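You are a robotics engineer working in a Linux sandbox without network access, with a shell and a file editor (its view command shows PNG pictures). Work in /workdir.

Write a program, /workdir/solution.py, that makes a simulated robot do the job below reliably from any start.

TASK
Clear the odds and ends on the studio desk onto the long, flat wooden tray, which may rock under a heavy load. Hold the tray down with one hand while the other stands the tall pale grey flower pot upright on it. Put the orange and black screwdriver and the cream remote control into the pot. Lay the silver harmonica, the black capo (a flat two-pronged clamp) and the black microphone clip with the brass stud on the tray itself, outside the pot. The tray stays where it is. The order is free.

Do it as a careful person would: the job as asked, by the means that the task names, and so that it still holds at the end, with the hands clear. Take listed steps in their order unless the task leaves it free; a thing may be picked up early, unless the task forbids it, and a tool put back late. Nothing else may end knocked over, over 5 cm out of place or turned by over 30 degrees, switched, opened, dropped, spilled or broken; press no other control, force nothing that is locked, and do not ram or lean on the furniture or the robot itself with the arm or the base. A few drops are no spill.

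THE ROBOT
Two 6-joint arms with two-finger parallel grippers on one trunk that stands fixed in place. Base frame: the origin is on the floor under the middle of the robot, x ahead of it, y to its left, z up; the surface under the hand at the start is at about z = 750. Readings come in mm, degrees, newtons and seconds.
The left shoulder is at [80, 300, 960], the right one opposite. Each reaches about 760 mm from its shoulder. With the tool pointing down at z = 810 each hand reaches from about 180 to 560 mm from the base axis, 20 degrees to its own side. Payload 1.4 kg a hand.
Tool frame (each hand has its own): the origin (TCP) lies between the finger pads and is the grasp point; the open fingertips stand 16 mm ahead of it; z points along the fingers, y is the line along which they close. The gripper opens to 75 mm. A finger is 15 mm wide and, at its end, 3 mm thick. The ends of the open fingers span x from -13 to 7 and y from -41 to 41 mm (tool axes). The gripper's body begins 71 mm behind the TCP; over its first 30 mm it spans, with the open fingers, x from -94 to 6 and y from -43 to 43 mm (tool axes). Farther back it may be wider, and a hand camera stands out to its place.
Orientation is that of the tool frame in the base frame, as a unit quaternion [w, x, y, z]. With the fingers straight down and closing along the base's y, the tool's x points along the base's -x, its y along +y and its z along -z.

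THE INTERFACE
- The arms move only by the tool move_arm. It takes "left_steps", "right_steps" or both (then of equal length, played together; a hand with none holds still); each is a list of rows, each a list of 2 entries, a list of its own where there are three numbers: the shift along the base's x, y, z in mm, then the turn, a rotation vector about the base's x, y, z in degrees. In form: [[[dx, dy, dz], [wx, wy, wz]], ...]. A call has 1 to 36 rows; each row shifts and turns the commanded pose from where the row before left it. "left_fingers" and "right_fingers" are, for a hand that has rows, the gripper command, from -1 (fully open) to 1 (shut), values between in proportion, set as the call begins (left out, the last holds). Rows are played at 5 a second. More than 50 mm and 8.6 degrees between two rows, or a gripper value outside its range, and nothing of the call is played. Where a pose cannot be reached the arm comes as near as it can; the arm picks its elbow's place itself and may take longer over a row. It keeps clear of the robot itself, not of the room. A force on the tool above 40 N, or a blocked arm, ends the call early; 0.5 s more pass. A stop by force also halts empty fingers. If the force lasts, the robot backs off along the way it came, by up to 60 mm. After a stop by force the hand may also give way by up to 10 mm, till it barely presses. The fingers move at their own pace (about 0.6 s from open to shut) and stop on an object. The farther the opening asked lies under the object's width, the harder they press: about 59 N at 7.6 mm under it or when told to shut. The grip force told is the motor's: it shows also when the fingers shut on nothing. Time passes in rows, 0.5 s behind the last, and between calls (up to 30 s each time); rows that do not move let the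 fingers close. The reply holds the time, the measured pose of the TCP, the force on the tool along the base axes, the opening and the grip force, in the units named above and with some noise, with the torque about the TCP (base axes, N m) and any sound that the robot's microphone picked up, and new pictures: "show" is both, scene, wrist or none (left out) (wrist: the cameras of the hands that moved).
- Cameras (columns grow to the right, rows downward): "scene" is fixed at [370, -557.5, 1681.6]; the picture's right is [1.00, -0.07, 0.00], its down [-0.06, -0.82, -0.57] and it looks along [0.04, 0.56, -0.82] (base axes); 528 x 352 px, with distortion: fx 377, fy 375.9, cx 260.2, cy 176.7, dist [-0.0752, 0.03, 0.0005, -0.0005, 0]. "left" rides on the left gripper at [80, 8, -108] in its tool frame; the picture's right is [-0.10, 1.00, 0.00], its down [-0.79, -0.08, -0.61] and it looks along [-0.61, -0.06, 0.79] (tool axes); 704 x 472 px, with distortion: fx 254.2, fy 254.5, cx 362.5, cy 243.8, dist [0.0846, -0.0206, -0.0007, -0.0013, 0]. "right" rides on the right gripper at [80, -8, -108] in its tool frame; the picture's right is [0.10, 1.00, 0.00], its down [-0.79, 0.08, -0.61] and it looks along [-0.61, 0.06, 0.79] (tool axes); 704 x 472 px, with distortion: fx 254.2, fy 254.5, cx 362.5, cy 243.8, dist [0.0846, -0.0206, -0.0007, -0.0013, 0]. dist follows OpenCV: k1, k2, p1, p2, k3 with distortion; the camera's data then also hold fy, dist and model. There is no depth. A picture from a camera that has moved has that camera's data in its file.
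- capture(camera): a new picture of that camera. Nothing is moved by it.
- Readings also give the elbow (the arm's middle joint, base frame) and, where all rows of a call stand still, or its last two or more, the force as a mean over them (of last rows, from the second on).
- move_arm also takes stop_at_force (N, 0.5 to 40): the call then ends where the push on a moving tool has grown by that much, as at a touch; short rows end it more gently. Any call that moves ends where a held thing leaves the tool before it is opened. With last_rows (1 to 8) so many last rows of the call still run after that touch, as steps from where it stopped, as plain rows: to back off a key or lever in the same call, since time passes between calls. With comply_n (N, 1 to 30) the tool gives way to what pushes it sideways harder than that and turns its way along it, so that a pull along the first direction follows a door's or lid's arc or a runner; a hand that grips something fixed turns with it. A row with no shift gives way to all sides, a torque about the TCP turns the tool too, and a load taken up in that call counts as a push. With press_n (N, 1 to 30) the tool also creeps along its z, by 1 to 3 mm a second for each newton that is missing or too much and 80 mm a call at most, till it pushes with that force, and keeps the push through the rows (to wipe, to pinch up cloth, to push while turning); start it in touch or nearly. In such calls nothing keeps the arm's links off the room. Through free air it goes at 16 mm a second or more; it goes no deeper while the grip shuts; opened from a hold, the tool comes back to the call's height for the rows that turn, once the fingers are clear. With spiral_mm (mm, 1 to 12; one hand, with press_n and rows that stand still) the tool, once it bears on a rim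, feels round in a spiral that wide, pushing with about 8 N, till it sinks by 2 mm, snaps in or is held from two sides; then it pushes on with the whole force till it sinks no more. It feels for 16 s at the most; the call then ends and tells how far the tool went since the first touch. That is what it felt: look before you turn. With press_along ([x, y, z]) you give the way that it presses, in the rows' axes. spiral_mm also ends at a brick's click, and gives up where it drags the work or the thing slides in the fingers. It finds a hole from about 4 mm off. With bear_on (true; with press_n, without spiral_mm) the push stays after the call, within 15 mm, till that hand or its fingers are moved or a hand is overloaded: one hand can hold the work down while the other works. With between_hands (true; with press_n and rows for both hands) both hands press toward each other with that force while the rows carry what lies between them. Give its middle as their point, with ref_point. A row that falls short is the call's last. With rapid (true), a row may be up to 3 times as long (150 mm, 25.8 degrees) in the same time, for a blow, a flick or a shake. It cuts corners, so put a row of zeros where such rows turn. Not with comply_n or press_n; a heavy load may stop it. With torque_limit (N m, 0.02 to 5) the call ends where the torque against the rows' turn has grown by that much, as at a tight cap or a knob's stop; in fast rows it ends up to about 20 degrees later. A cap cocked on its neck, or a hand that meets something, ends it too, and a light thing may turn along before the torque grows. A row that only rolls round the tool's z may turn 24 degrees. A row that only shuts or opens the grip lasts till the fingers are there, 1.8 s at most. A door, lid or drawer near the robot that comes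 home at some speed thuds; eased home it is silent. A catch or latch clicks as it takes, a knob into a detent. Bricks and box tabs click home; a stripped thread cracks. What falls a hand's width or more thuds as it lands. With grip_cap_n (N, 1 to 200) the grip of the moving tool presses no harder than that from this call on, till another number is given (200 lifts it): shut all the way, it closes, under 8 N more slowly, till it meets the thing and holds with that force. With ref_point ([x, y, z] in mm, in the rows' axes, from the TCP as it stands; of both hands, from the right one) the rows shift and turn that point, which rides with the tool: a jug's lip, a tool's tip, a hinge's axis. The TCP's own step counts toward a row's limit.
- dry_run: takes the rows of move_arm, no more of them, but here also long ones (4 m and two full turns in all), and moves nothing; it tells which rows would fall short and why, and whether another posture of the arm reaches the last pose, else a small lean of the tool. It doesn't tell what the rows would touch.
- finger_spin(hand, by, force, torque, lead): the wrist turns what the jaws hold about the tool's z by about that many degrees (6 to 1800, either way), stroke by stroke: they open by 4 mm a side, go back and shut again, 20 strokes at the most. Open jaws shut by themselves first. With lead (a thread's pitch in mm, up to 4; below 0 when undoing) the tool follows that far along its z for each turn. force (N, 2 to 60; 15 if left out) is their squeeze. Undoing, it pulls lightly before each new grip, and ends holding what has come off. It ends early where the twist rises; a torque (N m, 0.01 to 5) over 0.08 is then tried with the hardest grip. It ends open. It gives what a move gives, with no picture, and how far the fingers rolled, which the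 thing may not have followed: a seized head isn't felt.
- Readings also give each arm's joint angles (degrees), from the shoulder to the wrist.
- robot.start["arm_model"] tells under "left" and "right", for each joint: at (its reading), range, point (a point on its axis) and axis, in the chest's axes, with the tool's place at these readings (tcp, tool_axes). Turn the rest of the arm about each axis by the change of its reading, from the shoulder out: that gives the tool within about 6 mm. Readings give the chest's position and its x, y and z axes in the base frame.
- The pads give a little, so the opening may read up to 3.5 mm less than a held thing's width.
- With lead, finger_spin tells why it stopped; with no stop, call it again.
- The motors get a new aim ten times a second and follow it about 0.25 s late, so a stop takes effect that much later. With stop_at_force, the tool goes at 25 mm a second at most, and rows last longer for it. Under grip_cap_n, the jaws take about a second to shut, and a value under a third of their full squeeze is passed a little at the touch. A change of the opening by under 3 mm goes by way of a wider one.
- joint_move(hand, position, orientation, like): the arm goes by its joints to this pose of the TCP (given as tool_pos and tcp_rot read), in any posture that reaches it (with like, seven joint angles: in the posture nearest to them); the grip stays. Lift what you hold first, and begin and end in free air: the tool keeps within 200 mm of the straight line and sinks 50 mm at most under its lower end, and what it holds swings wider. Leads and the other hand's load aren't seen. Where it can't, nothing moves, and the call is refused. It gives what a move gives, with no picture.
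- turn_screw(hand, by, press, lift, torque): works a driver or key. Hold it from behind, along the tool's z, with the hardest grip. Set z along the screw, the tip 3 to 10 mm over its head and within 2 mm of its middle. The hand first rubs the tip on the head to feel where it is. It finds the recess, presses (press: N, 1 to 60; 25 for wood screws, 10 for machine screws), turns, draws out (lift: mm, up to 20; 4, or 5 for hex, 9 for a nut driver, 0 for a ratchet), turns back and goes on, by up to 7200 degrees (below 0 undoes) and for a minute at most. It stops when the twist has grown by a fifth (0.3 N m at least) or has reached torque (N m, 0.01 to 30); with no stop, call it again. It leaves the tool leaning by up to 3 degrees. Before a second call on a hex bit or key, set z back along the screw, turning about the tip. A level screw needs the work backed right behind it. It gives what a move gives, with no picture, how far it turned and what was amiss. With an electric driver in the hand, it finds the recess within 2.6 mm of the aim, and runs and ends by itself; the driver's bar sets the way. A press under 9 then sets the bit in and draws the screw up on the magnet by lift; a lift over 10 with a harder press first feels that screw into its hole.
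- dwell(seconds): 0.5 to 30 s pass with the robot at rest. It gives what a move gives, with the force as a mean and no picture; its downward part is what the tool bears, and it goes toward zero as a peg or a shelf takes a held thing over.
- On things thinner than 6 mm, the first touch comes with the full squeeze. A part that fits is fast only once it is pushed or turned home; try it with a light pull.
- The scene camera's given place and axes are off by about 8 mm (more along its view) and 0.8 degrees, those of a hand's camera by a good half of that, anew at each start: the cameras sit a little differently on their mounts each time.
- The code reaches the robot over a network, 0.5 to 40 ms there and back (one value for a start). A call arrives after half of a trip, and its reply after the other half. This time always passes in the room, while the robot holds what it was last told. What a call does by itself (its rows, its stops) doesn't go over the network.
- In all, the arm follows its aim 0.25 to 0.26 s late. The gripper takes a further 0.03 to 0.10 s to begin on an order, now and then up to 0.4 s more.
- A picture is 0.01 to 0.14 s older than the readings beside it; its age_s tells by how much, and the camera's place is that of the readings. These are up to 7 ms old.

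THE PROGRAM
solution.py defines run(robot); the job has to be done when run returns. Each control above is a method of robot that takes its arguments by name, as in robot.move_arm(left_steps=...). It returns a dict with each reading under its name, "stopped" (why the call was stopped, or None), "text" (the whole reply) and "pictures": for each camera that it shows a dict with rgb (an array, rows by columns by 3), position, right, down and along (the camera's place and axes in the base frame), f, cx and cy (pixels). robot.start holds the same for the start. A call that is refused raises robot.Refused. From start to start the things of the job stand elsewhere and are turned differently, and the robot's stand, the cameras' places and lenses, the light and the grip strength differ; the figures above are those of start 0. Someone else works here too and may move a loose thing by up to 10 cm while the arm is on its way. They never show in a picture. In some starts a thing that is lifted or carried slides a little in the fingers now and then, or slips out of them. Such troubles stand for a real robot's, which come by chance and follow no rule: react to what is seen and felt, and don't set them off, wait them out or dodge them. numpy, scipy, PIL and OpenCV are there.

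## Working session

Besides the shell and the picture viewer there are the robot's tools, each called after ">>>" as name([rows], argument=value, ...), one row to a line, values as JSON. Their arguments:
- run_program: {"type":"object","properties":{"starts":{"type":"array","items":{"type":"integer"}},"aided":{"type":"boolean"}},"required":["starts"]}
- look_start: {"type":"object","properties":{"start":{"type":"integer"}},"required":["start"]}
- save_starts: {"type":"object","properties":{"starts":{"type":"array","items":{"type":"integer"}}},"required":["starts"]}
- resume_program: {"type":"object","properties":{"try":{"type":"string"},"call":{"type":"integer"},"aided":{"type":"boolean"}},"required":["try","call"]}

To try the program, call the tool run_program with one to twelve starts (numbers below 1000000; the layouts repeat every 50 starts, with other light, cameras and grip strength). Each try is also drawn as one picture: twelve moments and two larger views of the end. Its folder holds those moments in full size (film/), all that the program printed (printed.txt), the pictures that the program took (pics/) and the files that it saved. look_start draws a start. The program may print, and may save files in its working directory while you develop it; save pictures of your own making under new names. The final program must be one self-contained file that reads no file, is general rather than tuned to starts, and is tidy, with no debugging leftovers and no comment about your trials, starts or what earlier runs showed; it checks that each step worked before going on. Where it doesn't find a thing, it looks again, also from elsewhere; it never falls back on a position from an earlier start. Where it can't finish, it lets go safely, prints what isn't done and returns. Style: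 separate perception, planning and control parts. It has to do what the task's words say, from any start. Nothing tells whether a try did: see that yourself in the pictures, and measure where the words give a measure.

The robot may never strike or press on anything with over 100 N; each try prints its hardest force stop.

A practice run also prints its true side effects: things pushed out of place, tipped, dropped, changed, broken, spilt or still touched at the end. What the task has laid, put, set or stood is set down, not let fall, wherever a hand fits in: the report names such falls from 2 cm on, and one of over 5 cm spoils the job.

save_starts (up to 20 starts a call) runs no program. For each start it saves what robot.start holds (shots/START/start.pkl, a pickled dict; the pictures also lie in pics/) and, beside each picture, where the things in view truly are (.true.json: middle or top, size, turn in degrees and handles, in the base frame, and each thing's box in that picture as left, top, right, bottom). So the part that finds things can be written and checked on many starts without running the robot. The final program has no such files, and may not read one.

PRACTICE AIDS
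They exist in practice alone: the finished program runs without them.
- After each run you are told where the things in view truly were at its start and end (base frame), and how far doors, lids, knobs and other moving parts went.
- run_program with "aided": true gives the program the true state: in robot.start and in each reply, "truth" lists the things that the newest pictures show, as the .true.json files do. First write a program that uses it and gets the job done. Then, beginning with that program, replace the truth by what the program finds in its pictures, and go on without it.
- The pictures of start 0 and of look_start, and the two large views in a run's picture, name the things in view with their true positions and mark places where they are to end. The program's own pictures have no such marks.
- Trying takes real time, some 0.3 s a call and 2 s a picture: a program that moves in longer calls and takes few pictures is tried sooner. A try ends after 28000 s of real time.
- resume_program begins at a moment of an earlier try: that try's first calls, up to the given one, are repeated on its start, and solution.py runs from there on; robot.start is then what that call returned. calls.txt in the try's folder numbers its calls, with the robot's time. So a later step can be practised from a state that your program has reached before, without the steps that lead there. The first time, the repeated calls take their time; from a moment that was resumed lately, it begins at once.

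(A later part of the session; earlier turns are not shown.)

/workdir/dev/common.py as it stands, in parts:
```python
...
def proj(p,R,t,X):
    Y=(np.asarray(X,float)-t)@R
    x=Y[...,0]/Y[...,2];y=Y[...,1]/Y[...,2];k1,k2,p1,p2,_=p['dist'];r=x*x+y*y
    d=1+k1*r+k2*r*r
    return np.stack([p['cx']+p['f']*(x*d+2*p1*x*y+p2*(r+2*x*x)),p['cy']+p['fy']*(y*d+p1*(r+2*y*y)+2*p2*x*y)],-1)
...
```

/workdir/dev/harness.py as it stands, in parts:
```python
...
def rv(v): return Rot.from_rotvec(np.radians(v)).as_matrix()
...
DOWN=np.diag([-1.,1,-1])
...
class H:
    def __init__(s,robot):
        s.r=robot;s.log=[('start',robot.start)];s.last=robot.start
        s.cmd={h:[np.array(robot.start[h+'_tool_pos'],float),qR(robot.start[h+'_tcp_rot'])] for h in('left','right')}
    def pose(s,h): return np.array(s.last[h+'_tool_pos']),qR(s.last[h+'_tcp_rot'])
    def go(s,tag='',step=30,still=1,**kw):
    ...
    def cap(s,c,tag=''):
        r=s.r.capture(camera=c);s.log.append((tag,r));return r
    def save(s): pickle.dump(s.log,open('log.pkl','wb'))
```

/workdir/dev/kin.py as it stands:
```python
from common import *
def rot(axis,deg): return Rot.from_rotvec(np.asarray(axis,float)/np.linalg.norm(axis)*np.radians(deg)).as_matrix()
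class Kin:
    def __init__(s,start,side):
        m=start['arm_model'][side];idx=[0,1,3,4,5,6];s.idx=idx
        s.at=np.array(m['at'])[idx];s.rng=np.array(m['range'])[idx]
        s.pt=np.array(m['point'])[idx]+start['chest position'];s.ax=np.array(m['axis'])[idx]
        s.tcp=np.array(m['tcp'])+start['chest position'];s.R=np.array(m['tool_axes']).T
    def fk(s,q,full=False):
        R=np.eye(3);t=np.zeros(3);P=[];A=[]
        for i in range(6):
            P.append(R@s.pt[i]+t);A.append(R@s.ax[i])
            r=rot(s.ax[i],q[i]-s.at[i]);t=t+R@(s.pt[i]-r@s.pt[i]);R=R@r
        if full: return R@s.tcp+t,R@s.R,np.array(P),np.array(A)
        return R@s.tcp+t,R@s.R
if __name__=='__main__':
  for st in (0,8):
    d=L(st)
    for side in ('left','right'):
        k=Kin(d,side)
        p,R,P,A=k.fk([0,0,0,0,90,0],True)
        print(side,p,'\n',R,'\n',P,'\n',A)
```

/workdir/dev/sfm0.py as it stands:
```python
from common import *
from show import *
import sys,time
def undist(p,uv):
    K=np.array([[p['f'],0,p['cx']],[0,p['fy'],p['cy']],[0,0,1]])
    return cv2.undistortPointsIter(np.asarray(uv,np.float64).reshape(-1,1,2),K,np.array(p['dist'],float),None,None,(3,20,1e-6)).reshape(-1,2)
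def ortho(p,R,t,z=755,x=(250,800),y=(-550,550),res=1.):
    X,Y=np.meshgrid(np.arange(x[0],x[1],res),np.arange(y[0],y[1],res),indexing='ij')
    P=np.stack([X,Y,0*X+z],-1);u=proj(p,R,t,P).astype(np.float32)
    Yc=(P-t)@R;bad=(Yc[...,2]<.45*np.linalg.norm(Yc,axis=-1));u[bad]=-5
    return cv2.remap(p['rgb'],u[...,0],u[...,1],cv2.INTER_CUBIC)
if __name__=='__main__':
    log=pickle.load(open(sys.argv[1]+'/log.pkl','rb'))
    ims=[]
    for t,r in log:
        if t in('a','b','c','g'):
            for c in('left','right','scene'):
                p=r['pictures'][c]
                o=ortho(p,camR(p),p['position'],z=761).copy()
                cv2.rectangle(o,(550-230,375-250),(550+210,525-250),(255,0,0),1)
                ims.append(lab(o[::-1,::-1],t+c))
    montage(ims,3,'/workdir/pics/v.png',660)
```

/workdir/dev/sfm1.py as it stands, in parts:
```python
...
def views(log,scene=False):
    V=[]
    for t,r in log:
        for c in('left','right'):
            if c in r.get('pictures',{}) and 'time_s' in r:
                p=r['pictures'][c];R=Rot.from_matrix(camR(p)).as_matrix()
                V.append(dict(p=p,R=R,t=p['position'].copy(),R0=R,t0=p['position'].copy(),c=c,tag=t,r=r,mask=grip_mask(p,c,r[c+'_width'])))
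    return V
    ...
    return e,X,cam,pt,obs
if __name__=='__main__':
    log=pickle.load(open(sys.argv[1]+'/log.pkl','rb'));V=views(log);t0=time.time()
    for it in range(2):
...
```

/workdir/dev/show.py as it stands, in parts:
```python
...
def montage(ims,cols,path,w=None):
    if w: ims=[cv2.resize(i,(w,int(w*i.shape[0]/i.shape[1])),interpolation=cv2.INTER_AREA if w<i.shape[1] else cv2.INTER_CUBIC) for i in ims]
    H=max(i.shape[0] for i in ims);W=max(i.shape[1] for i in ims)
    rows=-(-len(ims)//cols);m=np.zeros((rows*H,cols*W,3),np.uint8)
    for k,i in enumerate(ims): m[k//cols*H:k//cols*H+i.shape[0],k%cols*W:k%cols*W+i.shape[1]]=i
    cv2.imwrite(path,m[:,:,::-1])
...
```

View /workdir/pics/v.png

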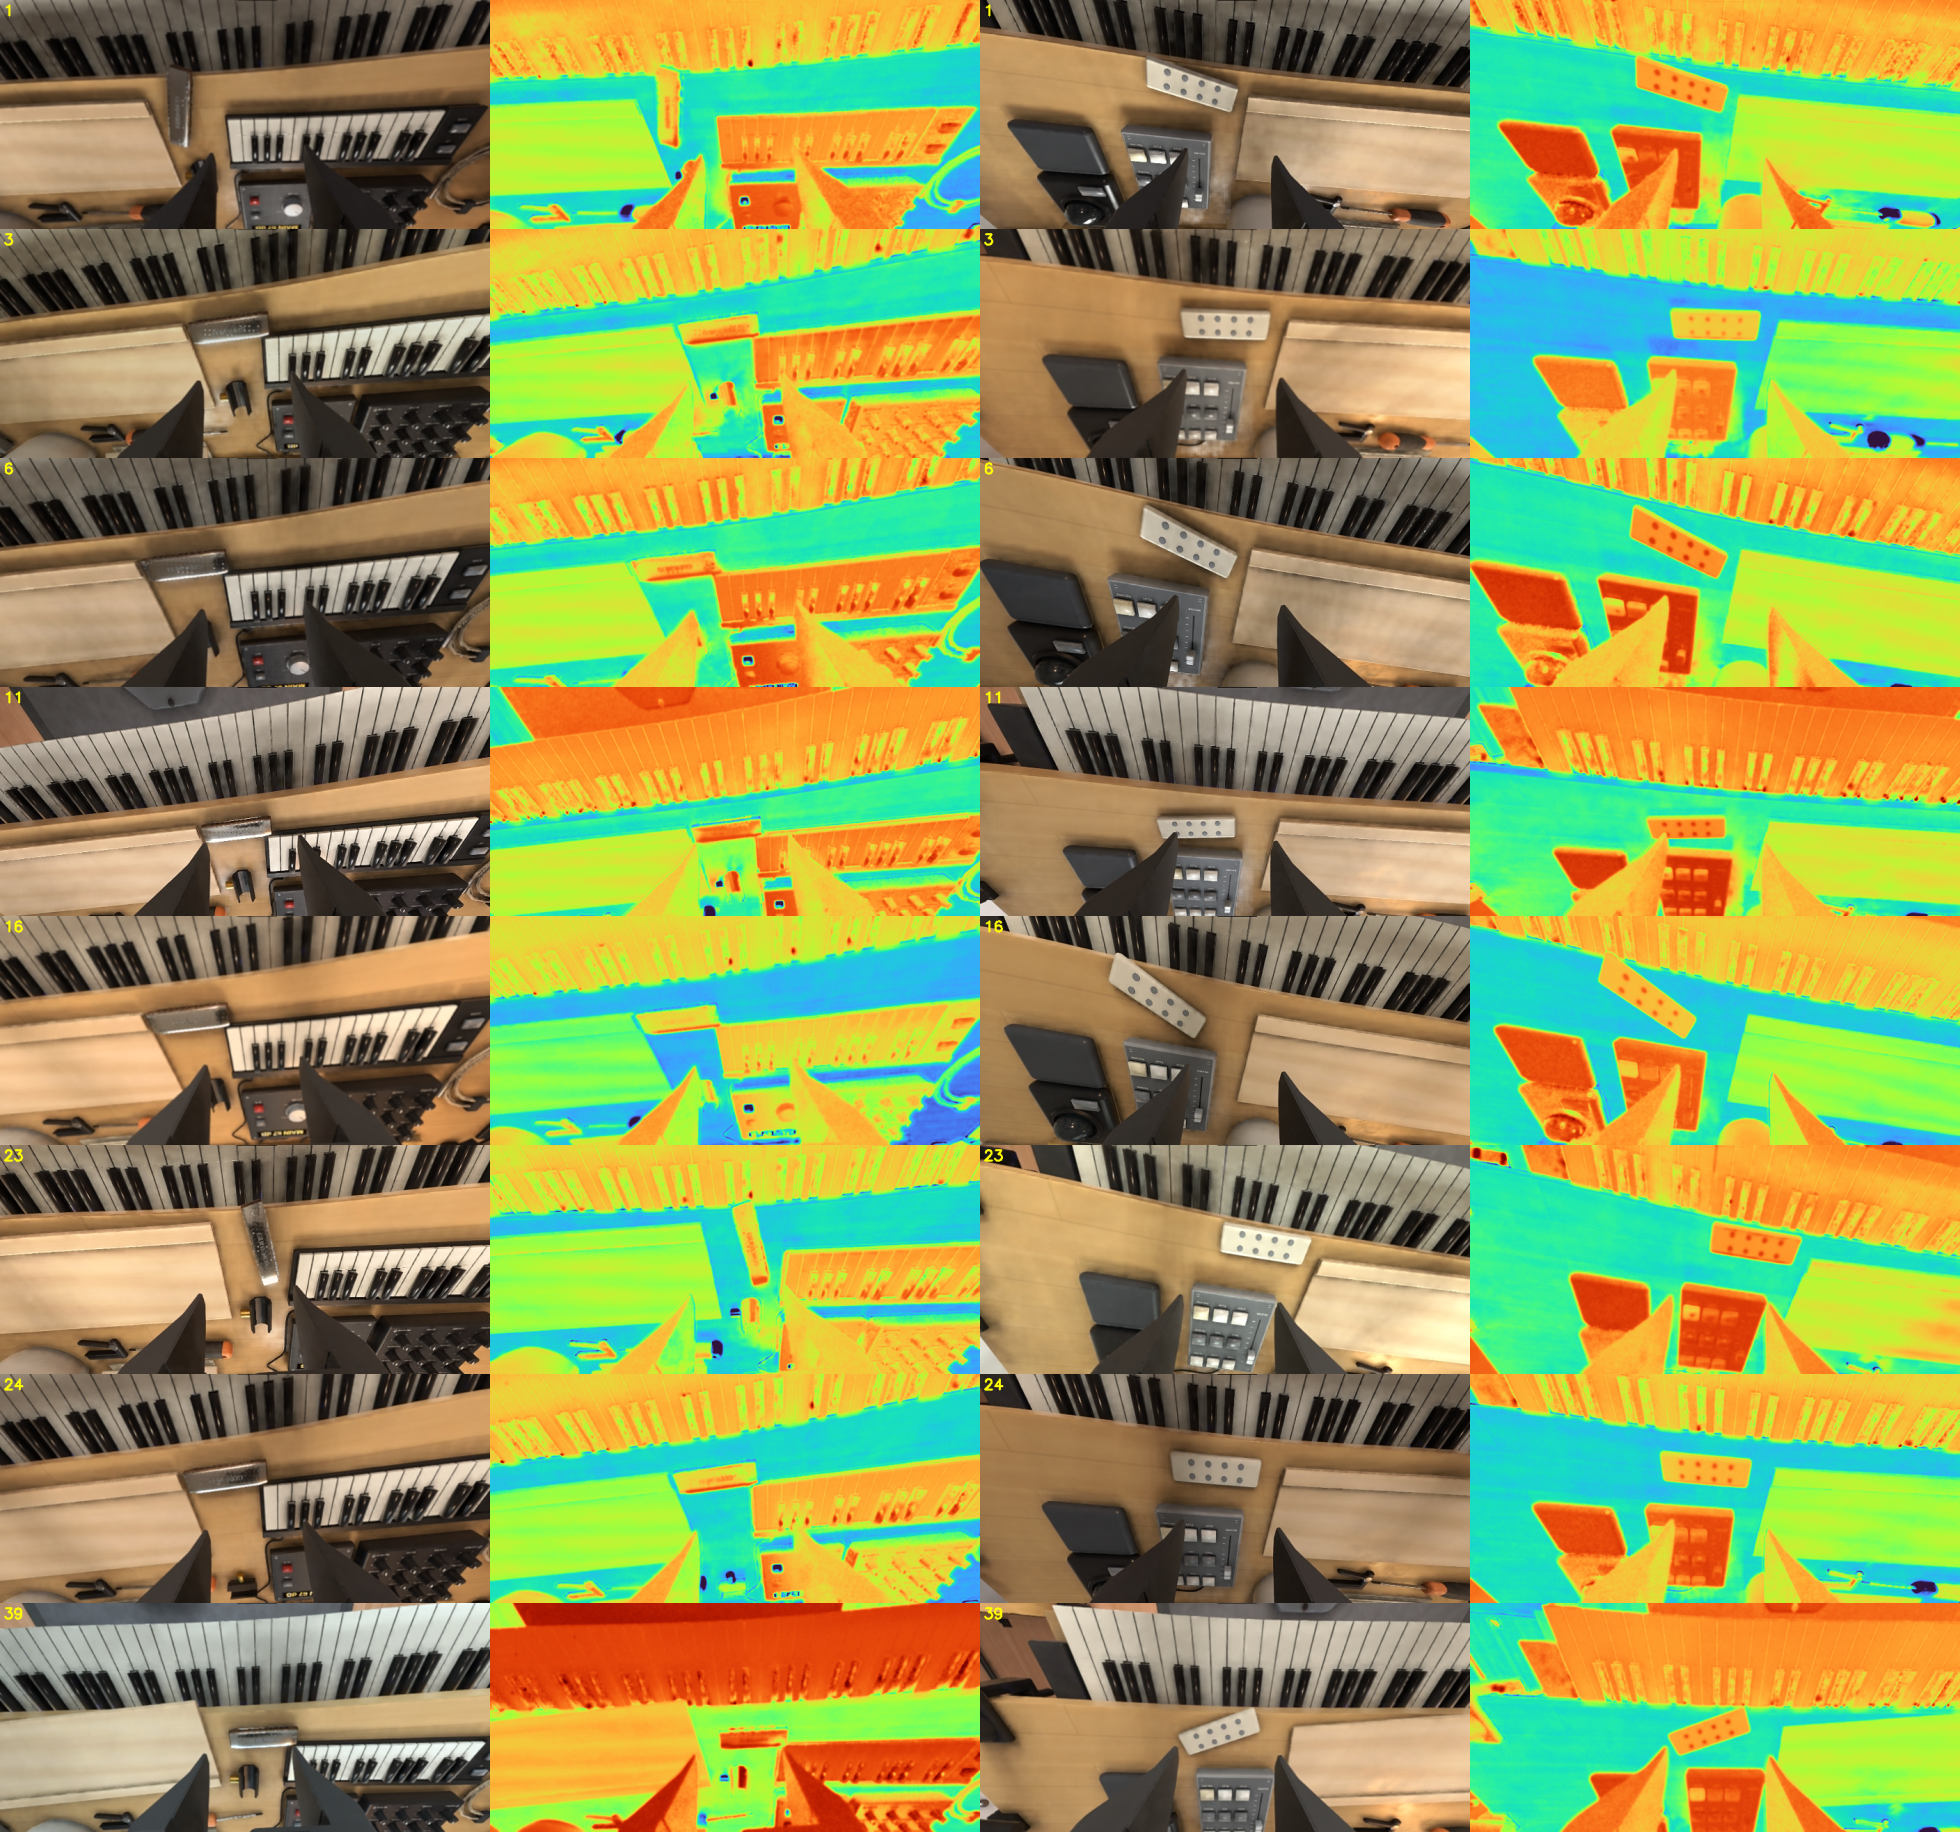

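```bash
cd /workdir/dev; cat > edge0.py <<'E'
from sfm1 import *
from scipy.ndimage import map_coordinates,gaussian_filter1d
def chroma(rgb):
    f=np.log(cv2.GaussianBlur(rgb.astype(np.float32),(0,0),.8)+6);return f[...,2]-f[...,0],f[...,1]
def tray_samples(cx,cy,t,hb=8,wl=22,zb=0):
    P=[];N=[];D=[];K=[]
    def seg(a,b,n,k):
        m=int(np.linalg.norm(np.subtract(b,a))/7);s=(np.arange(m)+.5)/m
        P.append(np.array(a)+s[:,None]*np.subtract(b,a));N.append(np.tile(n,(m,1)));D.append(np.tile(np.subtract(b,a)/np.linalg.norm(np.subtract(b,a)),(m,1)));K.append(np.full(m,k))
    x0,x1,y0,y1=cx-75,cx+75,cy-220,cy+220
    seg((x1,y0+5,750+(hb if t[0]<x1 else zb)),(x1,y1-5,750+(hb if t[0]<x1 else zb)),(-1,0,0),0)
    z=750+(14 if t[0]>x0 else zb);seg((x0,y0+5,z),(x0,y1-5,z),(1,0,0),1)
    z=750+(hb if t[1]>y0 else zb);seg((x0+30,y0,z),(x1-3,y0,z),(0,1,0),2)
    z=750+(hb if t[1]<y1 else zb);seg((x0+30,y1,z),(x1-3,y1,z),(0,-1,0),3)
    seg((cx-123,cy-450,750),(cx-123,cy+450,750),(-1,0,0),4)
    return np.vstack(P),np.vstack(N),np.vstack(D),np.concatenate(K)
def measure(v,P,N,D,K,rad):
    p=v['p'];Y=(P-v['t'])@v['R'];ok=Y[:,2]>.5*np.linalg.norm(Y,axis=1)
    u=proj(p,v['R'],v['t'],P);d=proj(p,v['R'],v['t'],P+D)-u;d/=np.linalg.norm(d,axis=1,keepdims=True);n=np.c_[-d[:,1],d[:,0]]
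    n*=np.sign(((proj(p,v['R'],v['t'],P+N)-u)*n).sum(1))[:,None]
    s=np.arange(-rad-3,rad+3.1,.5);G=u[:,None,None]+s[None,:,None,None]*n[:,None,None]+np.array([-2,0,2])[None,None,:,None]*d[:,None,None]
    U=map_coordinates(v['u'],[G[...,1],G[...,0]],order=1,cval=np.nan).mean(2)
    g=np.nan_to_num(gaussian_filter1d(U,2.,axis=1,order=1)*2)
    k=g.argmax(1);i=np.arange(len(k));k=np.clip(k,1,len(s)-2);a,b,c=g[i,k-1],g[i,k],g[i,k+1];off=s[k]+.25*(a-c)/np.minimum(a-2*b+c,-1e-9)
    q=u+off[:,None]*n;ok&=(b>.025)&(abs(off)<rad)&(map_coordinates(v['mask'],[q[:,1],q[:,0]],order=0)>0)
    return ok,q,n
def pose_of(v,x):
    return Rot.from_rotvec(np.radians(x[3:])).as_matrix()@v['R0'],v['t0']+x[:3]
if __name__=='__main__':
    log=pickle.load(open(sys.argv[1]+'/log.pkl','rb'));V=views(log);ims=[]
    cx,cy=[t for t in log[0][1]['truth'] if t['name']=='keyboard tray'][0]['centre'][:2]
    for v in V:
        v['u'],v['g']=chroma(v['p']['rgb']);x=np.zeros(6)
        for rad in(16,12,8,5,3):
            P,N,D,K=tray_samples(cx,cy,v['t']);ok,q,n=measure(v,P,N,D,K,rad)
            def res(x):
                R,t=pose_of(v,x);return np.r_[((proj(v['p'],R,t,P[ok])-q[ok])*n[ok]).sum(1),x[:3]/10,x[3:]/4]
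            o=least_squares(res,x,loss='cauchy',f_scale=rad/4);x=o.x;v['R'],v['t']=pose_of(v,x)
        sd=np.sqrt(np.diag(np.linalg.inv(o.jac.T@o.jac)))*.5
        tp=np.array(v['r'][v['c']+'_tool_pos']);dt=v['t']+v['R']@v['R0'].T@(tp-v['t0'])-tp
        print(v['tag'],v['c'],np.bincount(K[ok],minlength=5),'med %.2f'%np.median(abs(o.fun[:-6])),x,'sd',sd,'tcp',dt)
        im=v['p']['rgb'].copy()
        for a in proj(v['p'],v['R'],v['t'],P[ok]): cv2.circle(im,tuple(np.round(a).astype(int)),1,(255,0,0),-1)
        ims.append(lab(im,v['tag']))
    montage(ims[:16],4,'/workdir/pics/v.png',490)
E
python3 edge0.py ../runs/004_start5 2>&1 | sort -k2,2 -s
```

```text
start left [31 34  0  6 10] med 0.13 [45.8 -0.2 37.7  1.9 11.7  1.4] sd [2.2 1.  1.2 0.2 0.4 0.1] tcp [22.5  5.2 23.4]
a left [38 48  0  4  7] med 0.09 [43.9 -2.3 28.1  1.7  8.9  1.2] sd [5.2 1.5 2.5 0.2 0.9 0.1] tcp [25.3  2.6 18.7]
b left [ 10  61   2   9 122] med 0.38 [235.8 -19.1  33.8   5.   37.9  -0. ] sd [2.  3.6 1.2 0.6 0.3 0.1] tcp [151.7  -8.   16.4]
c left [13 30  0  2  2] med 0.09 [ 13.8 -18.2  15.3   3.4   4.8   1.5] sd [4.6 2.8 2.3 0.6 1.  0.1] tcp [  6.4 -11.1   9.6]
d left [19 16  0  0  9] med 0.07 [-83.5   0.  -24.3   3.3 -19.2   2.1] sd [0.7 5.  0.5 0.3 0.2 0.1] tcp [-44.2   6.7 -24.5]
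e left [61  5 11  7  0] med 0.07 [ 1.3 -5.7  3.4  2.6  2.5  1.5] sd [1.1 0.6 0.9 0.1 0.3 0.1] tcp [-1.   0.5 -2.8]
f left [12  0  0 16  0] med 0.03 [ 0.4  1.8  0.4  0.5 -0.2  0.8] sd [4.2 2.8 4.9 0.7 1.  0.2] tcp [-0.1  3.3  1. ]
g left [28  0  0 16  0] med 0.09 [  1.4 -11.9   1.4   3.1   0.5   2.2] sd [4.6 2.3 5.1 0.5 1.2 0.3] tcp [ 0.5 -3.   0.5]
h left [32  0  0 16  0] med 0.06 [  1.3 -11.8   1.4   3.1   0.6   2.1] sd [4.6 2.3 5.1 0.5 1.2 0.3] tcp [ 0.4 -3.   0.4]
i left [38 35  0  9  3] med 0.11 [48.1 -2.6 37.   1.9 12.1  1.1] sd [3.  0.9 1.8 0.2 0.6 0.1] tcp [23.7  2.4 22.9]
start right [32 32  6  0  2] med 0.10 [ -0.8 -11.1   0.8   1.6  -0.8   0.6] sd [1.9 1.  2.5 0.2 0.5 0.1] tcp [ 0.6 -7.4  2.1]
a right [35 59  8  4 63] med 0.21 [200.9 -14.9  50.5   1.9  31.6  -0.2] sd [1.5 1.5 1.8 0.2 0.3 0. ] tcp [130.4 -10.8  32.2]
b right [14 61 12  0 78] med 0.16 [226.4  -1.6  32.    1.2  34.2   0. ] sd [1.8 2.8 1.1 0.4 0.3 0.1] tcp [151.5   1.1  15.9]
c right [ 7 61 13  8  2] med 0.08 [ 3.2 -9.3 -0.   1.8  0.1  0.7] sd [1.5 0.5 1.9 0.1 0.4 0. ] tcp [ 2.5 -4.9  0.9]
d right [0 0 2 0 0] med 0.18 [ 0.   0.2  0.2  0.2 -0.3  0.3] sd [5.  4.7 4.7 1.  2.  2. ] tcp [0.1 0.7 0.6]
e right [ 4  0 16  0  2] med 0.15 [ 5.5 -2.5 -6.8  0.9 -0.6  1. ] sd [5.2 3.6 4.6 1.1 1.5 0.3] tcp [ 8.  -0.  -7.5]
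f right [23 29  3  0 62] med 0.24 [ 98.4 -49.9  95.2   1.8  25.   -0.1] sd [1.5 1.1 1.5 0.3 0.3 0. ] tcp [ 45.2 -46.2  71.7]
g right [ 9 60 16  9  0] med 0.06 [ 5.6 -8.8 -1.2  1.2  0.5  0.6] sd [0.7 0.6 0.8 0.1 0.2 0. ] tcp [ 4.3 -5.7 -1. ]
h right [17 59 16 15  1] med 0.08 [ 5.7 -8.6 -0.9  1.2  0.6  0.6] sd [0.5 0.4 0.6 0.1 0.2 0. ] tcp [ 4.2 -5.7 -0.9]
i right [42 35  8  0  1] med 0.08 [  2.7 -11.6   2.    1.8   0.    0.7] sd [3.1 1.  3.5 0.2 0.8 0.1] tcp [ 2.6 -7.3  2.2]
```

View /workdir/pics/v.png

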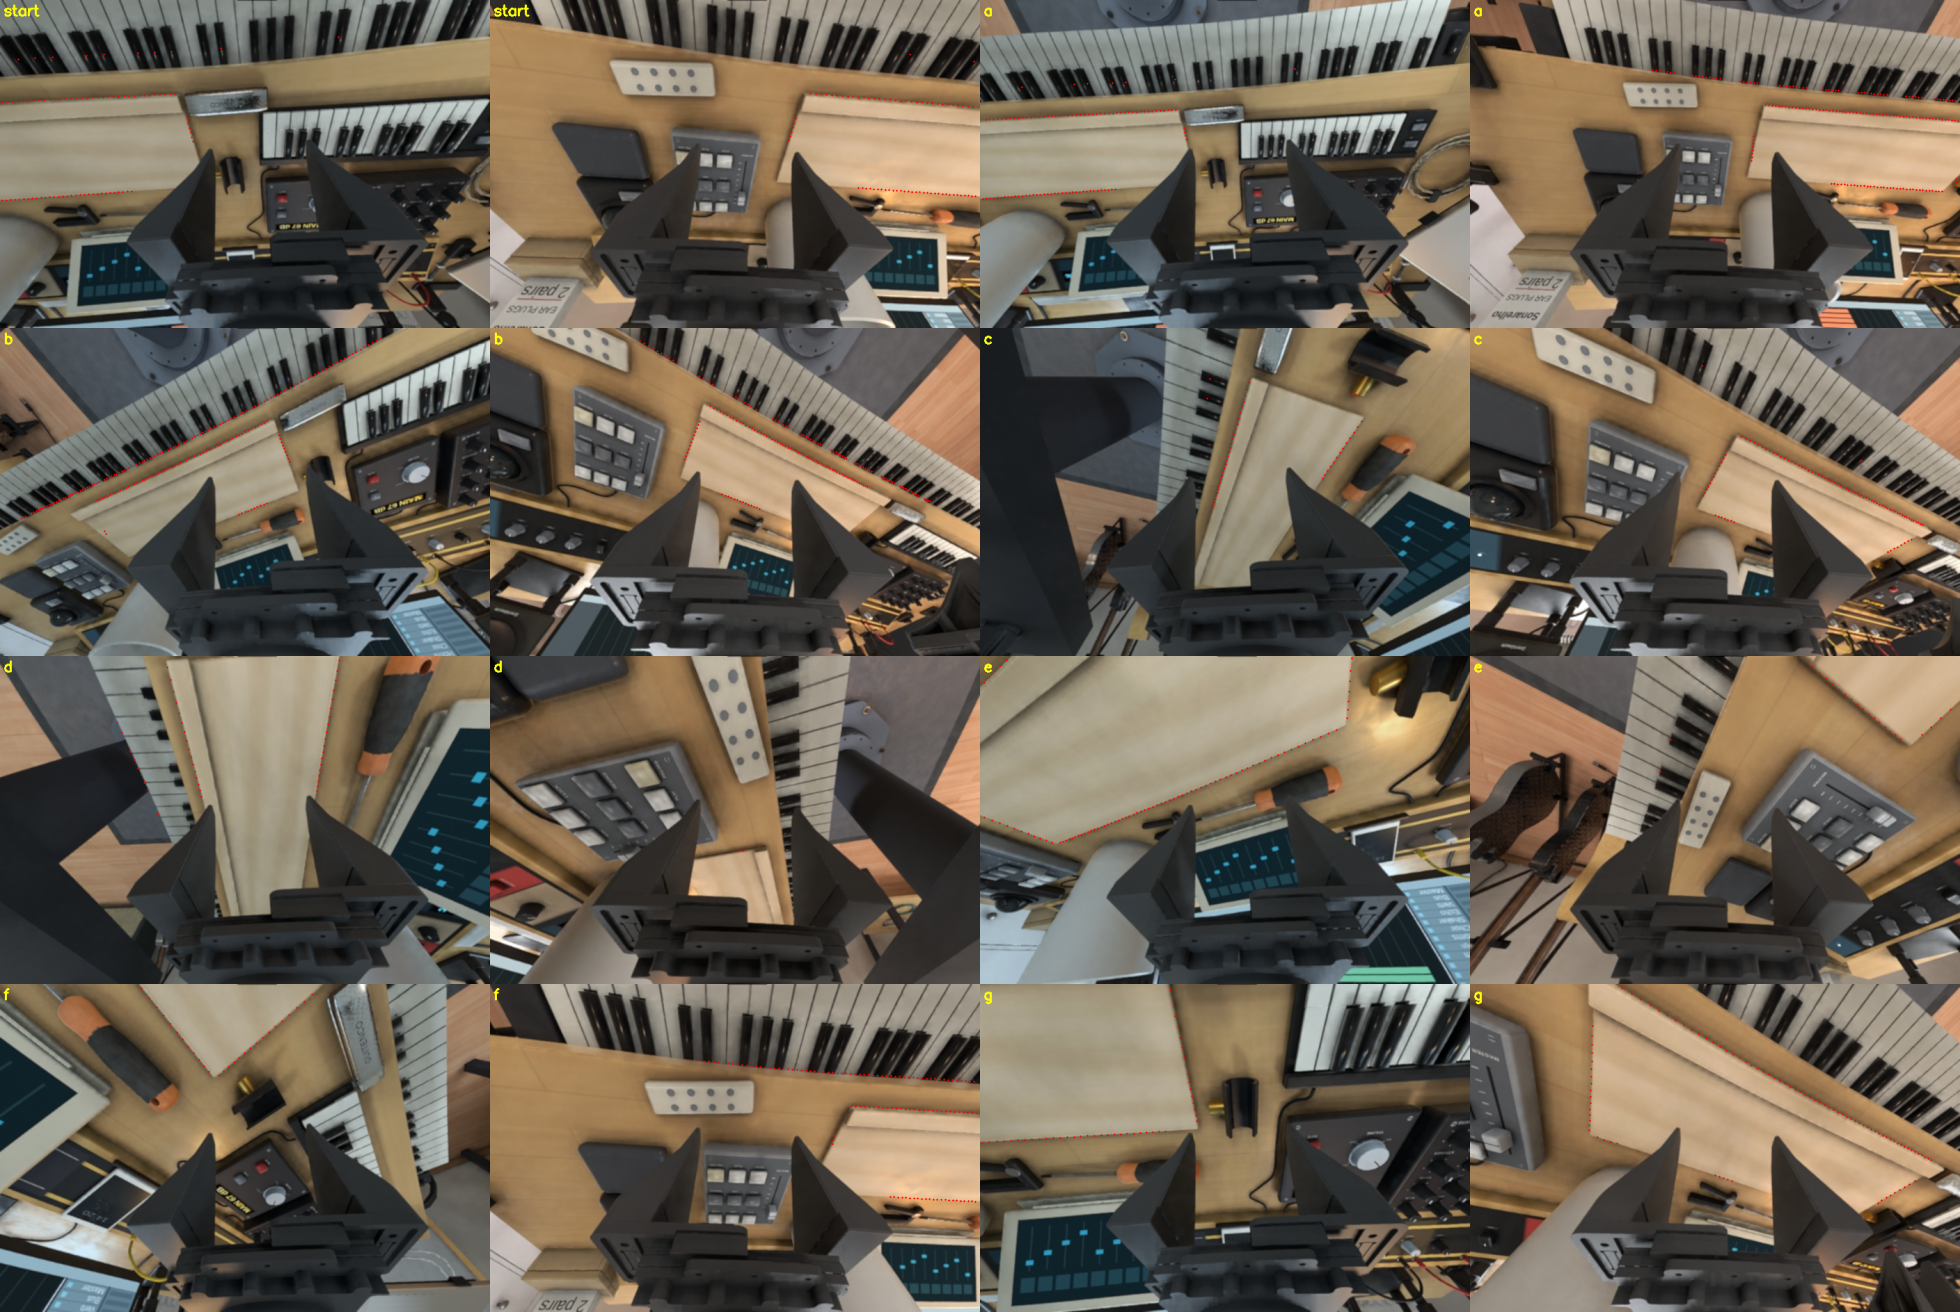

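```bash
cd /workdir/dev; cat > edge1.py <<'E'
from edge0 import *
def samples(cx,cy,t,g):
    P,N,D,K=tray_samples(cx,cy,t,hb=g[0],zb=g[1]);P[K==4,0]=cx+g[2];P[K==0,0]+=g[3];P[K==1,0]-=g[3];P[K==2,1]-=g[4];P[K==3,1]+=g[4];return P,N,D,K
def model(v,kin,th,dx):
    q=np.array(v['r'][v['c']+'_joint angles'])[kin.idx]
    p0,R0,Pj,A=kin.fk(q,True)
    w=np.radians(th[:6])[:,None]*A;dw=w.sum(0);dt=np.cross(w,v['t0']-Pj).sum(0)
    dt=dt+R0@th[6:9]+dx[:3];dw=dw+R0@np.radians(th[9:12])+np.radians(dx[3:])
    return dt,dw
def run(path,side,sv=(2,.5),g=None,verbose=True):
    log=pickle.load(open(path+'/log.pkl','rb'));V=[v for v in views(log) if v['c']==side];kin=Kin(log[0][1],side)
    cx,cy=[t for t in log[0][1]['truth'] if t['name']=='keyboard tray'][0]['centre'][:2]
    for v in V:
        v['u'],v['g']=chroma(v['p']['rgb'])
        v['J']=np.array([np.concatenate(model(v,kin,e,np.zeros(6))) for e in np.eye(12)]).T
    n=len(V);g0=np.array([8,0,-103.,0,0]);x=np.r_[g0,np.zeros(12+6*n)]
    sig=np.r_[3,2,10,.5,.5,[3]*6,[4]*3,[.5]*3,np.tile([sv[0]]*3+[sv[1]]*3,n)];x0=x.copy()
    def pose(i,x):
        d=V[i]['J']@x[5:17]+np.r_[x[17+6*i:20+6*i],np.radians(x[20+6*i:23+6*i])]
        return Rot.from_rotvec(d[3:]).as_matrix()@V[i]['R0'],V[i]['t0']+d[:3]
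    for rad in(16,10,6,3):
        M=[measure(v,*samples(cx,cy,v['t'],x[:5]),rad) for v in V]
        def res(x):
            o=[]
            for i,v in enumerate(V):
                ok,q,nn=M[i];R,t=pose(i,x);P=samples(cx,cy,v['t'],x[:5])[0]
                e=((proj(v['p'],R,t,P[ok])-q[ok])*nn[ok]).sum(1);c=rad/5;o.append(np.sign(e)*c*np.sqrt(np.log1p((e/c)**2))/1.)
            return np.concatenate(o+[(x-x0)/sig])
        o=least_squares(res,x,max_nfev=8);x=o.x
        for i,v in enumerate(V): v['R'],v['t']=pose(i,x)
    print(side,'geom',x[:5],'joint',x[5:11],'mount',x[11:17],'med %.2f'%np.median(abs(o.fun[:-len(x)])))
    for i,v in enumerate(V):
        tp=np.array(v['r'][v['c']+'_tool_pos']);dt=v['t']+v['R']@v['R0'].T@(tp-v['t0'])-tp
        if verbose: print(' ',v['tag'],M[i][0].sum(),v['t']-v['t0'],np.degrees(Rot.from_matrix(v['R']@v['R0'].T).as_rotvec()),'tcp',dt,'resid',x[17+6*i:23+6*i])
    return V
if __name__=='__main__':
    for side in('left','right'): run(sys.argv[1],side)
E
time python3 edge1.py ../runs/004_start5
```

```text
left geom [   9.9    4.6 -103.9    0.3   -0. ] joint [ 0.4  2.3 -3.7  4.1  1.3  1.8] mount [-6.6 -2.5 -4.7 -0.3  0.4  0. ] med 0.18
  start 107 [10.1 -7.1 10.9] [1.7 3.3 1.4] tcp [ 3.9 -1.9  6.2] resid [-1.1 -0.1 -0.8  0.1  0.2  0. ]
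  a 158 [11.3 -7.3 10.5] [1.8 3.1 1.3] tcp [ 5.1 -2.1  6.8] resid [ 0.3 -0.4 -1.5  0.  -0.   0.1]
  b 200 [ 7.1 -8.9 10.4] [3.4 2.  1.3] tcp [ 3.7 -0.6  6.5] resid [ 0.6  1.3 -0.6  0.5 -0.2  0. ]
  c 75 [ -0.5 -14.1  12.2] [2.4 2.1 1.8] tcp [-2.2 -9.   8.4] resid [-0.3 -2.6  0.6 -0.7  0.6  0.4]
  d 56 [-3.7 -9.1  7.7] [3.1 1.4 1.4] tcp [-4.4 -3.4  3.7] resid [ 1.3  0.  -0.3  0.2  0.1  0. ]
  e 84 [ 1.5 -7.7  7.1] [2.9 2.7 1.7] tcp [-1.  -0.8  0.2] resid [-0.9  1.7 -1.4  0.8  0.3 -0.2]
  f 56 [11.8 -0.7  7.4] [1.  2.9 1.2] tcp [4.9 2.1 6.2] resid [ 2.  -1.2  3.8 -0.3 -0.2 -0.2]
  g 45 [ 8.1 -7.5  8.2] [2.  2.7 1.6] tcp [ 3.1 -1.5  4.4] resid [ 1.3  0.2  0.6  0.2 -0.3  0.1]
  h 49 [ 8.  -7.6  8.2] [2.1 2.7 1.5] tcp [ 2.9 -1.6  4.3] resid [ 1.3  0.2  0.6  0.2 -0.3  0.1]
  i 116 [10.2 -8.  11. ] [1.7 3.5 1.2] tcp [ 3.5 -3.1  6.2] resid [-1.  -0.9 -0.5  0.   0.4 -0.2]
right geom [  16.6   15.1 -102.4    0.1    0.2] joint [-1.2 -1.5  0.7 -0.1 -2.5 -1.9] mount [-4.4 -2.2 -0.1  0.6  0.1  0. ] med 0.28
  start 124 [ 1.1 -8.8  4.2] [ 1.9 -1.   0.7] tcp [ 2.9 -4.3  6. ] resid [-0.4  0.2 -0.1 -0.  -0.3 -0. ]
  a 156 [  0.7 -10.    2.4] [ 2.2 -1.3  0.6] tcp [ 3.1 -5.   4.3] resid [ 0.4 -1.1 -1.3  0.1 -0.5  0. ]
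  b 187 [ 4.3 -9.3  3.1] [ 2.1 -0.2  0.4] tcp [ 4.4 -4.8  4.5] resid [ 0.5 -0.4 -1.6 -0.1 -0.3 -0.2]
  c 168 [ 2.4 -8.3  1.7] [ 2.2 -0.7  0.7] tcp [ 3.2 -3.3  4. ] resid [-0.8 -0.8 -1.3  0.2 -0.2  0. ]
  d 21 [ 2.3 -1.   0.3] [ 2.4 -1.4  0.8] tcp [3.8 3.8 4.1] resid [-0.1  0.4  0.5  0.2  0.   0.1]
  e 34 [-5.4 -8.2  9.8] [ 2.4 -0.9  1. ] tcp [-2.5 -3.   7.4] resid [-0.   1.2  0.7  0.3 -0.1  0.3]
  f 96 [ 2.2 -7.9  2.9] [ 2.  -1.4  0.6] tcp [ 4.7 -3.3  5.2] resid [ 0.9  0.5 -0.5  0.2 -0.3 -0.1]
  g 146 [ 8.1 -8.9  8.8] [1.2 1.1 0.7] tcp [ 5.6 -5.7  8.3] resid [ 1.  -0.   1.9 -0.8  0.8 -0.1]
  h 159 [ 7.6 -9.   8.6] [1.2 1.1 0.6] tcp [ 5.2 -5.9  8.1] resid [ 0.5 -0.1  1.7 -0.8  0.7 -0.1]
  i 126 [ 1.6 -8.6  4.5] [ 1.9 -0.8  0.8] tcp [ 3. -4.  6.] resid [ 0.1  0.7  0.1 -0.1 -0.1  0.1]
real	0m38.487s
user	0m44.626s
sys	0m0.233s
```

```bash
cd /workdir/dev; cat > ik.py <<'E'
import numpy as np
from harness import rv,vr,DOWN
np.set_printoptions(precision=1,suppress=True,linewidth=170)
LIM=np.array([[-148,173],[-88,118],[2,175],[-88,88],[2,178],[-118,118]],float)
def ik(side,p,R):
    s=1 if side=='left' else -1
    W=p-R@np.array([44,0,166.2]);dx,dy=W[...,0]-60,W[...,1]-300*s
    a1=np.arctan2(dy,dx);c,sn=np.cos(a1)[...,None],np.sin(a1)[...,None]
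    r0=c*R[...,0,:]+sn*R[...,1,:];r1=-sn*R[...,0,:]+c*R[...,1,:];r2=R[...,2,:]
    th=np.arctan2(r0[...,2],r2[...,2])%(2*np.pi);a5=-np.arcsin(np.clip(r1[...,2],-1,1));a6=np.arctan2(r1[...,0],r1[...,1])
    r=np.hypot(dx,dy)-20-74*np.sin(th);z=W[...,2]-960-74*np.cos(th);d=np.hypot(r,z)
    L1,L2,b=264.,np.hypot(60,245),np.arctan2(60,245)
    e=np.arccos(np.clip((d*d-L1*L1-L2*L2)/(2*L1*L2),-1,1))
    q2=np.arctan2(r,z)-np.arctan2(L2*np.sin(e),L1+L2*np.cos(e));q3=e+b;q4=th-q2-q3
    q=np.degrees(np.stack([-s*a1,q2,q3,q4,np.pi/2-s*a5,-s*a6],-1))
    return q,d
def tool(yaw,lean,side):
    return rv([0,0,yaw])@rv([side,0,0])@rv([0,-lean,0])@DOWN
def ok(side,p,R,dmax=505):
    q,d=ik(side,np.array(p,float),R);return (d<dmax)&np.all((q>LIM[:,0]+3)&(q<LIM[:,1]-3),-1)
if __name__=='__main__':
    print(ik('left',np.array([450,100,863.]),tool(-90,0,0)))
    print(ik('right',np.array([380,-350,837.]),tool(-70,0,0)))
    for name,pts,z in(('capo',[(524,-48),(574,-48),(574,2),(624,-98),(624,-48),(624,2)],766),('screw',[(530,156),(580,106),(630,106),(630,156),(630,206),(619,76),(587,59)],772),('clip',[(500,252),(597,252),(640,212),(676,223)],775)):
      for pt in pts:
        for side in('left','right'):
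            out=[]
            for yaw in range(-135,136,45):
                best=None
                for sd in sorted(range(-50,51,2),key=abs):
                    l=[ln for ln in range(-32,33,2) if ok(side,[*pt,z],tool(yaw,ln,sd))]
                    if l: best=(sd,min(l,key=abs));break
                out.append(f'{yaw}:{best}' if best else '')
            print(name,pt,side,' '.join(out))
E
python3 ik.py
```

```text
(array([ 32. ,  46.3,  66.4,  67.3,  90. , -58. ]), np.float64(462.7533628718181))
(array([-15.3,  24. , 109.1,  46.8,  90. ,  54.7]), np.float64(347.6300606376986))
capo (524, -48) left -135:(14, 0) -90:(2, 32) -45:(0, 24) 0:(0, 28) 45:(-12, 26) 90:(-34, -30) 
capo (524, -48) right  -90:(0, 0) -45:(0, 16) 0:(0, 12) 45:(0, 12) 90:(0, 14) 135:(0, 0)
capo (574, -48) left -135:(22, -2) -90:(14, 32) -45:(12, 32) 0:(-10, 32) 45:(-22, 20) 90:(-22, -32) 
capo (574, -48) right  -90:(0, -26) -45:(6, 32) 0:(0, 24) 45:(0, 24) 90:(-4, 30) 135:(-6, -16)
capo (574, 2) left -135:(14, -8) -90:(8, 32) -45:(0, 28) 0:(0, 30) 45:(-14, 24) 90:(-2, -30) 
capo (574, 2) right  -90:(2, -30) -45:(14, 28) 0:(0, 32) 45:(0, 30) 90:(-8, 32) 135:(-16, 0)
capo (624, -98) left -135:(42, 0) -90:(38, 32)  0:(-48, 32) 45:(-42, 18) 90:(-32, -30) 
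capo (624, -98) right  -90:(12, -20) -45:(12, 28) 0:(0, 30) 45:(0, 32) 90:(-14, 26) 135:(-8, -26)
capo (624, -48) left -135:(34, 0) -90:(28, 32)  0:(-34, 32) 45:(-32, 26) 90:(-24, -24) 
capo (624, -48) right  -90:(14, -26) -45:(18, 28) 0:(8, 32) 45:(-8, 32) 90:(-16, 32) 135:(-18, -10)
capo (624, 2) left -135:(26, 0) -90:(22, 30) -45:(28, 32) 0:(-20, 32) 45:(-24, 28) 90:(-18, -24) 
capo (624, 2) right  -90:(18, -28) -45:(24, 32) 0:(20, 32) 45:(-30, 32) 90:(-22, 30) 135:(-26, -4)
screw (530, 156) left -135:(0, 0) -90:(0, 0) -45:(0, 4) 0:(0, 4) 45:(0, 0) 90:(0, 0) 
screw (530, 156) right  -90:(50, -32) -45:(32, 12) 0:(26, 32)  90:(-26, 32) 135:(-34, 0)
screw (580, 106) left -135:(0, -12) -90:(2, 30) -45:(0, 20) 0:(0, 20) 45:(0, 32) 90:(0, -20) 
screw (580, 106) right  -90:(40, -30) -45:(34, 10) 0:(28, 32)  90:(-28, 30) 135:(-34, 0)
screw (630, 106) left -135:(8, -26) -90:(14, 30) -45:(0, 32) 0:(0, 32) 45:(-12, 30) 90:(-14, -14) 
screw (630, 106) right  -90:(36, -26) -45:(46, 14)   90:(-42, 32) 135:(-46, 0)
screw (630, 156) left -135:(0, -28) -90:(12, 30) -45:(0, 30) 0:(0, 28) 45:(-6, 32) 90:(-14, 0) 
screw (630, 156) right       
screw (630, 206) left -135:(28, -32) -90:(12, 18) -45:(0, 28) 0:(0, 24) 45:(-2, 32) 90:(-12, 0) 
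screw (630, 206) right       
screw (619, 76) left -135:(10, -28) -90:(14, 28) -45:(0, 32) 0:(0, 32) 45:(-14, 28) 90:(-12, -20) 
screw (619, 76) right  -90:(26, -30) -45:(36, 22) 0:(38, 32)  90:(-32, 32) 135:(-38, 0)
screw (587, 59) left -135:(6, -24) -90:(6, 32) -45:(0, 26) 0:(0, 26) 45:(-8, 30) 90:(-2, -30) 
screw (587, 59) right  -90:(26, -30) -45:(26, 24) 0:(18, 32)  90:(-20, 32) 135:(-28, 0)
clip (500, 252) left -135:(-24, -18) -90:(0, 0) -45:(0, 0) 0:(0, 0) 45:(0, 0) 90:(0, 0) 
clip (500, 252) right   -45:(48, 0) 0:(46, 32)   135:(-48, 14)
clip (597, 252) left -135:(42, -30) -90:(4, 12) -45:(0, 16) 0:(0, 16) 45:(0, 18) 90:(-4, 0) 
clip (597, 252) right       
clip (640, 212) left -135:(32, -30) -90:(14, 22) -45:(0, 30) 0:(0, 26) 45:(-4, 32) 90:(-16, 0) 
clip (640, 212) right       
clip (676, 223) left -135:(38, -30) -90:(24, 10) -45:(12, 32) 0:(-22, 32) 45:(-14, 32) 90:(-24, 0) 
clip (676, 223) right       
```

```bash
cd /workdir; cat >> dev/harness.py <<'E'
def tool(yaw=0,lean=0,side=0): return rv([0,0,yaw])@rv([side,0,0])@rv([0,-lean,0])@DOWN
A=lambda *a:np.array(a,float)
def touch(h,hand,depth,f=6,d=(0,0,-1),step=3,tag='touch'):
    n=int(depth/step);r=h.r.move_arm(**{hand+'_steps':[[(np.array(d,float)*step).tolist(),[0,0,0]]]*n},stop_at_force=f)
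    h.last=r;h.log.append((tag,r));print(tag,hand,r['time_s'],r[hand+'_tool_pos'],r[hand+'_ft_force'],r['stopped'])
    h.cmd[hand][0]=h.pose(hand)[0] if r['stopped'] else h.cmd[hand][0]+np.array(d,float)*step*n
    return r
E
cat dev/harness.py > solution.py; cat >> solution.py <<'E'
def run(robot):
    h=H(robot)
    try:
        h.go('up',left=(A(380,250,930),tool(0)),right=(A(380,-280,960),tool(0)),left_fingers=1,right_fingers=1,show='wrist')
        h.go('x',left=(A(380,130,900),tool(0)),right=(A(380,-130,1030),tool(90,50)),left_fingers=-1)
        h.cap('right','hand')
        h.go('x',left=(A(380,130,900),tool(80)));h.cap('right','hand')
        h.go('x',left=(A(380,130,900),tool(80)),left_fingers=1,still=4);h.cap('right','hand')
        h.go('x',left=(A(380,200,880),tool(0)),right=(A(380,-280,960),tool(0)))
        for tag,p,R in[('harm',A(400,270,830),tool(0,0)),('harm',A(345,230,810),tool(-70,0)),('clip',A(500,252,815),tool(0,0)),('clip',A(460,220,815),tool(-80,0)),('clip',A(450,290,815),tool(80,0)),
                       ('screw',A(560,130,830),tool(0,10)),('capo',A(540,20,830),tool(-20,25))]:
            h.go(tag,left=(p,R),show='wrist')
        h.go('x',left=(A(400,150,800),tool(0)))
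        r=touch(h,'left',45);print(r['text'])
        h.go('z',left=h.cmd['left'],still=3)
        h.go('x',left=(h.cmd['left'][0]+A(0,0,30),tool(0)))
        h.go('x',left=(A(400,250,800),tool(0)));touch(h,'left',48)
        h.go('x',left=(h.cmd['left'][0]+A(0,0,30),tool(0)))
        h.go('x',left=(A(336,150,800),tool(0)));touch(h,'left',48)
        h.go('x',left=(h.cmd['left'][0]+A(0,0,30),tool(0)))
        h.go('x',left=(A(460,150,800),tool(0)));touch(h,'left',48)
        h.go('x',left=(h.cmd['left'][0]+A(0,0,30),tool(0)))
        h.go('x',left=(A(380,250,900),tool(0)))
        for tag,p,R in[('rem',A(400,-315,840),tool(0,0)),('x',A(420,-100,860),tool(20,0)),('capo',A(530,-30,830),tool(25,15)),('x',A(420,-100,900),tool(20,0)),('x',A(420,-170,1000),tool(10,10)),('pot',A(540,-170,1000),tool(10,15)),('pot',A(600,-170,1000),tool(10,25))]:
            h.go(tag,right=(p,R),show='wrist' if tag!='x' else 'none')
    finally: h.save()
E
```

```text
(no output)
```

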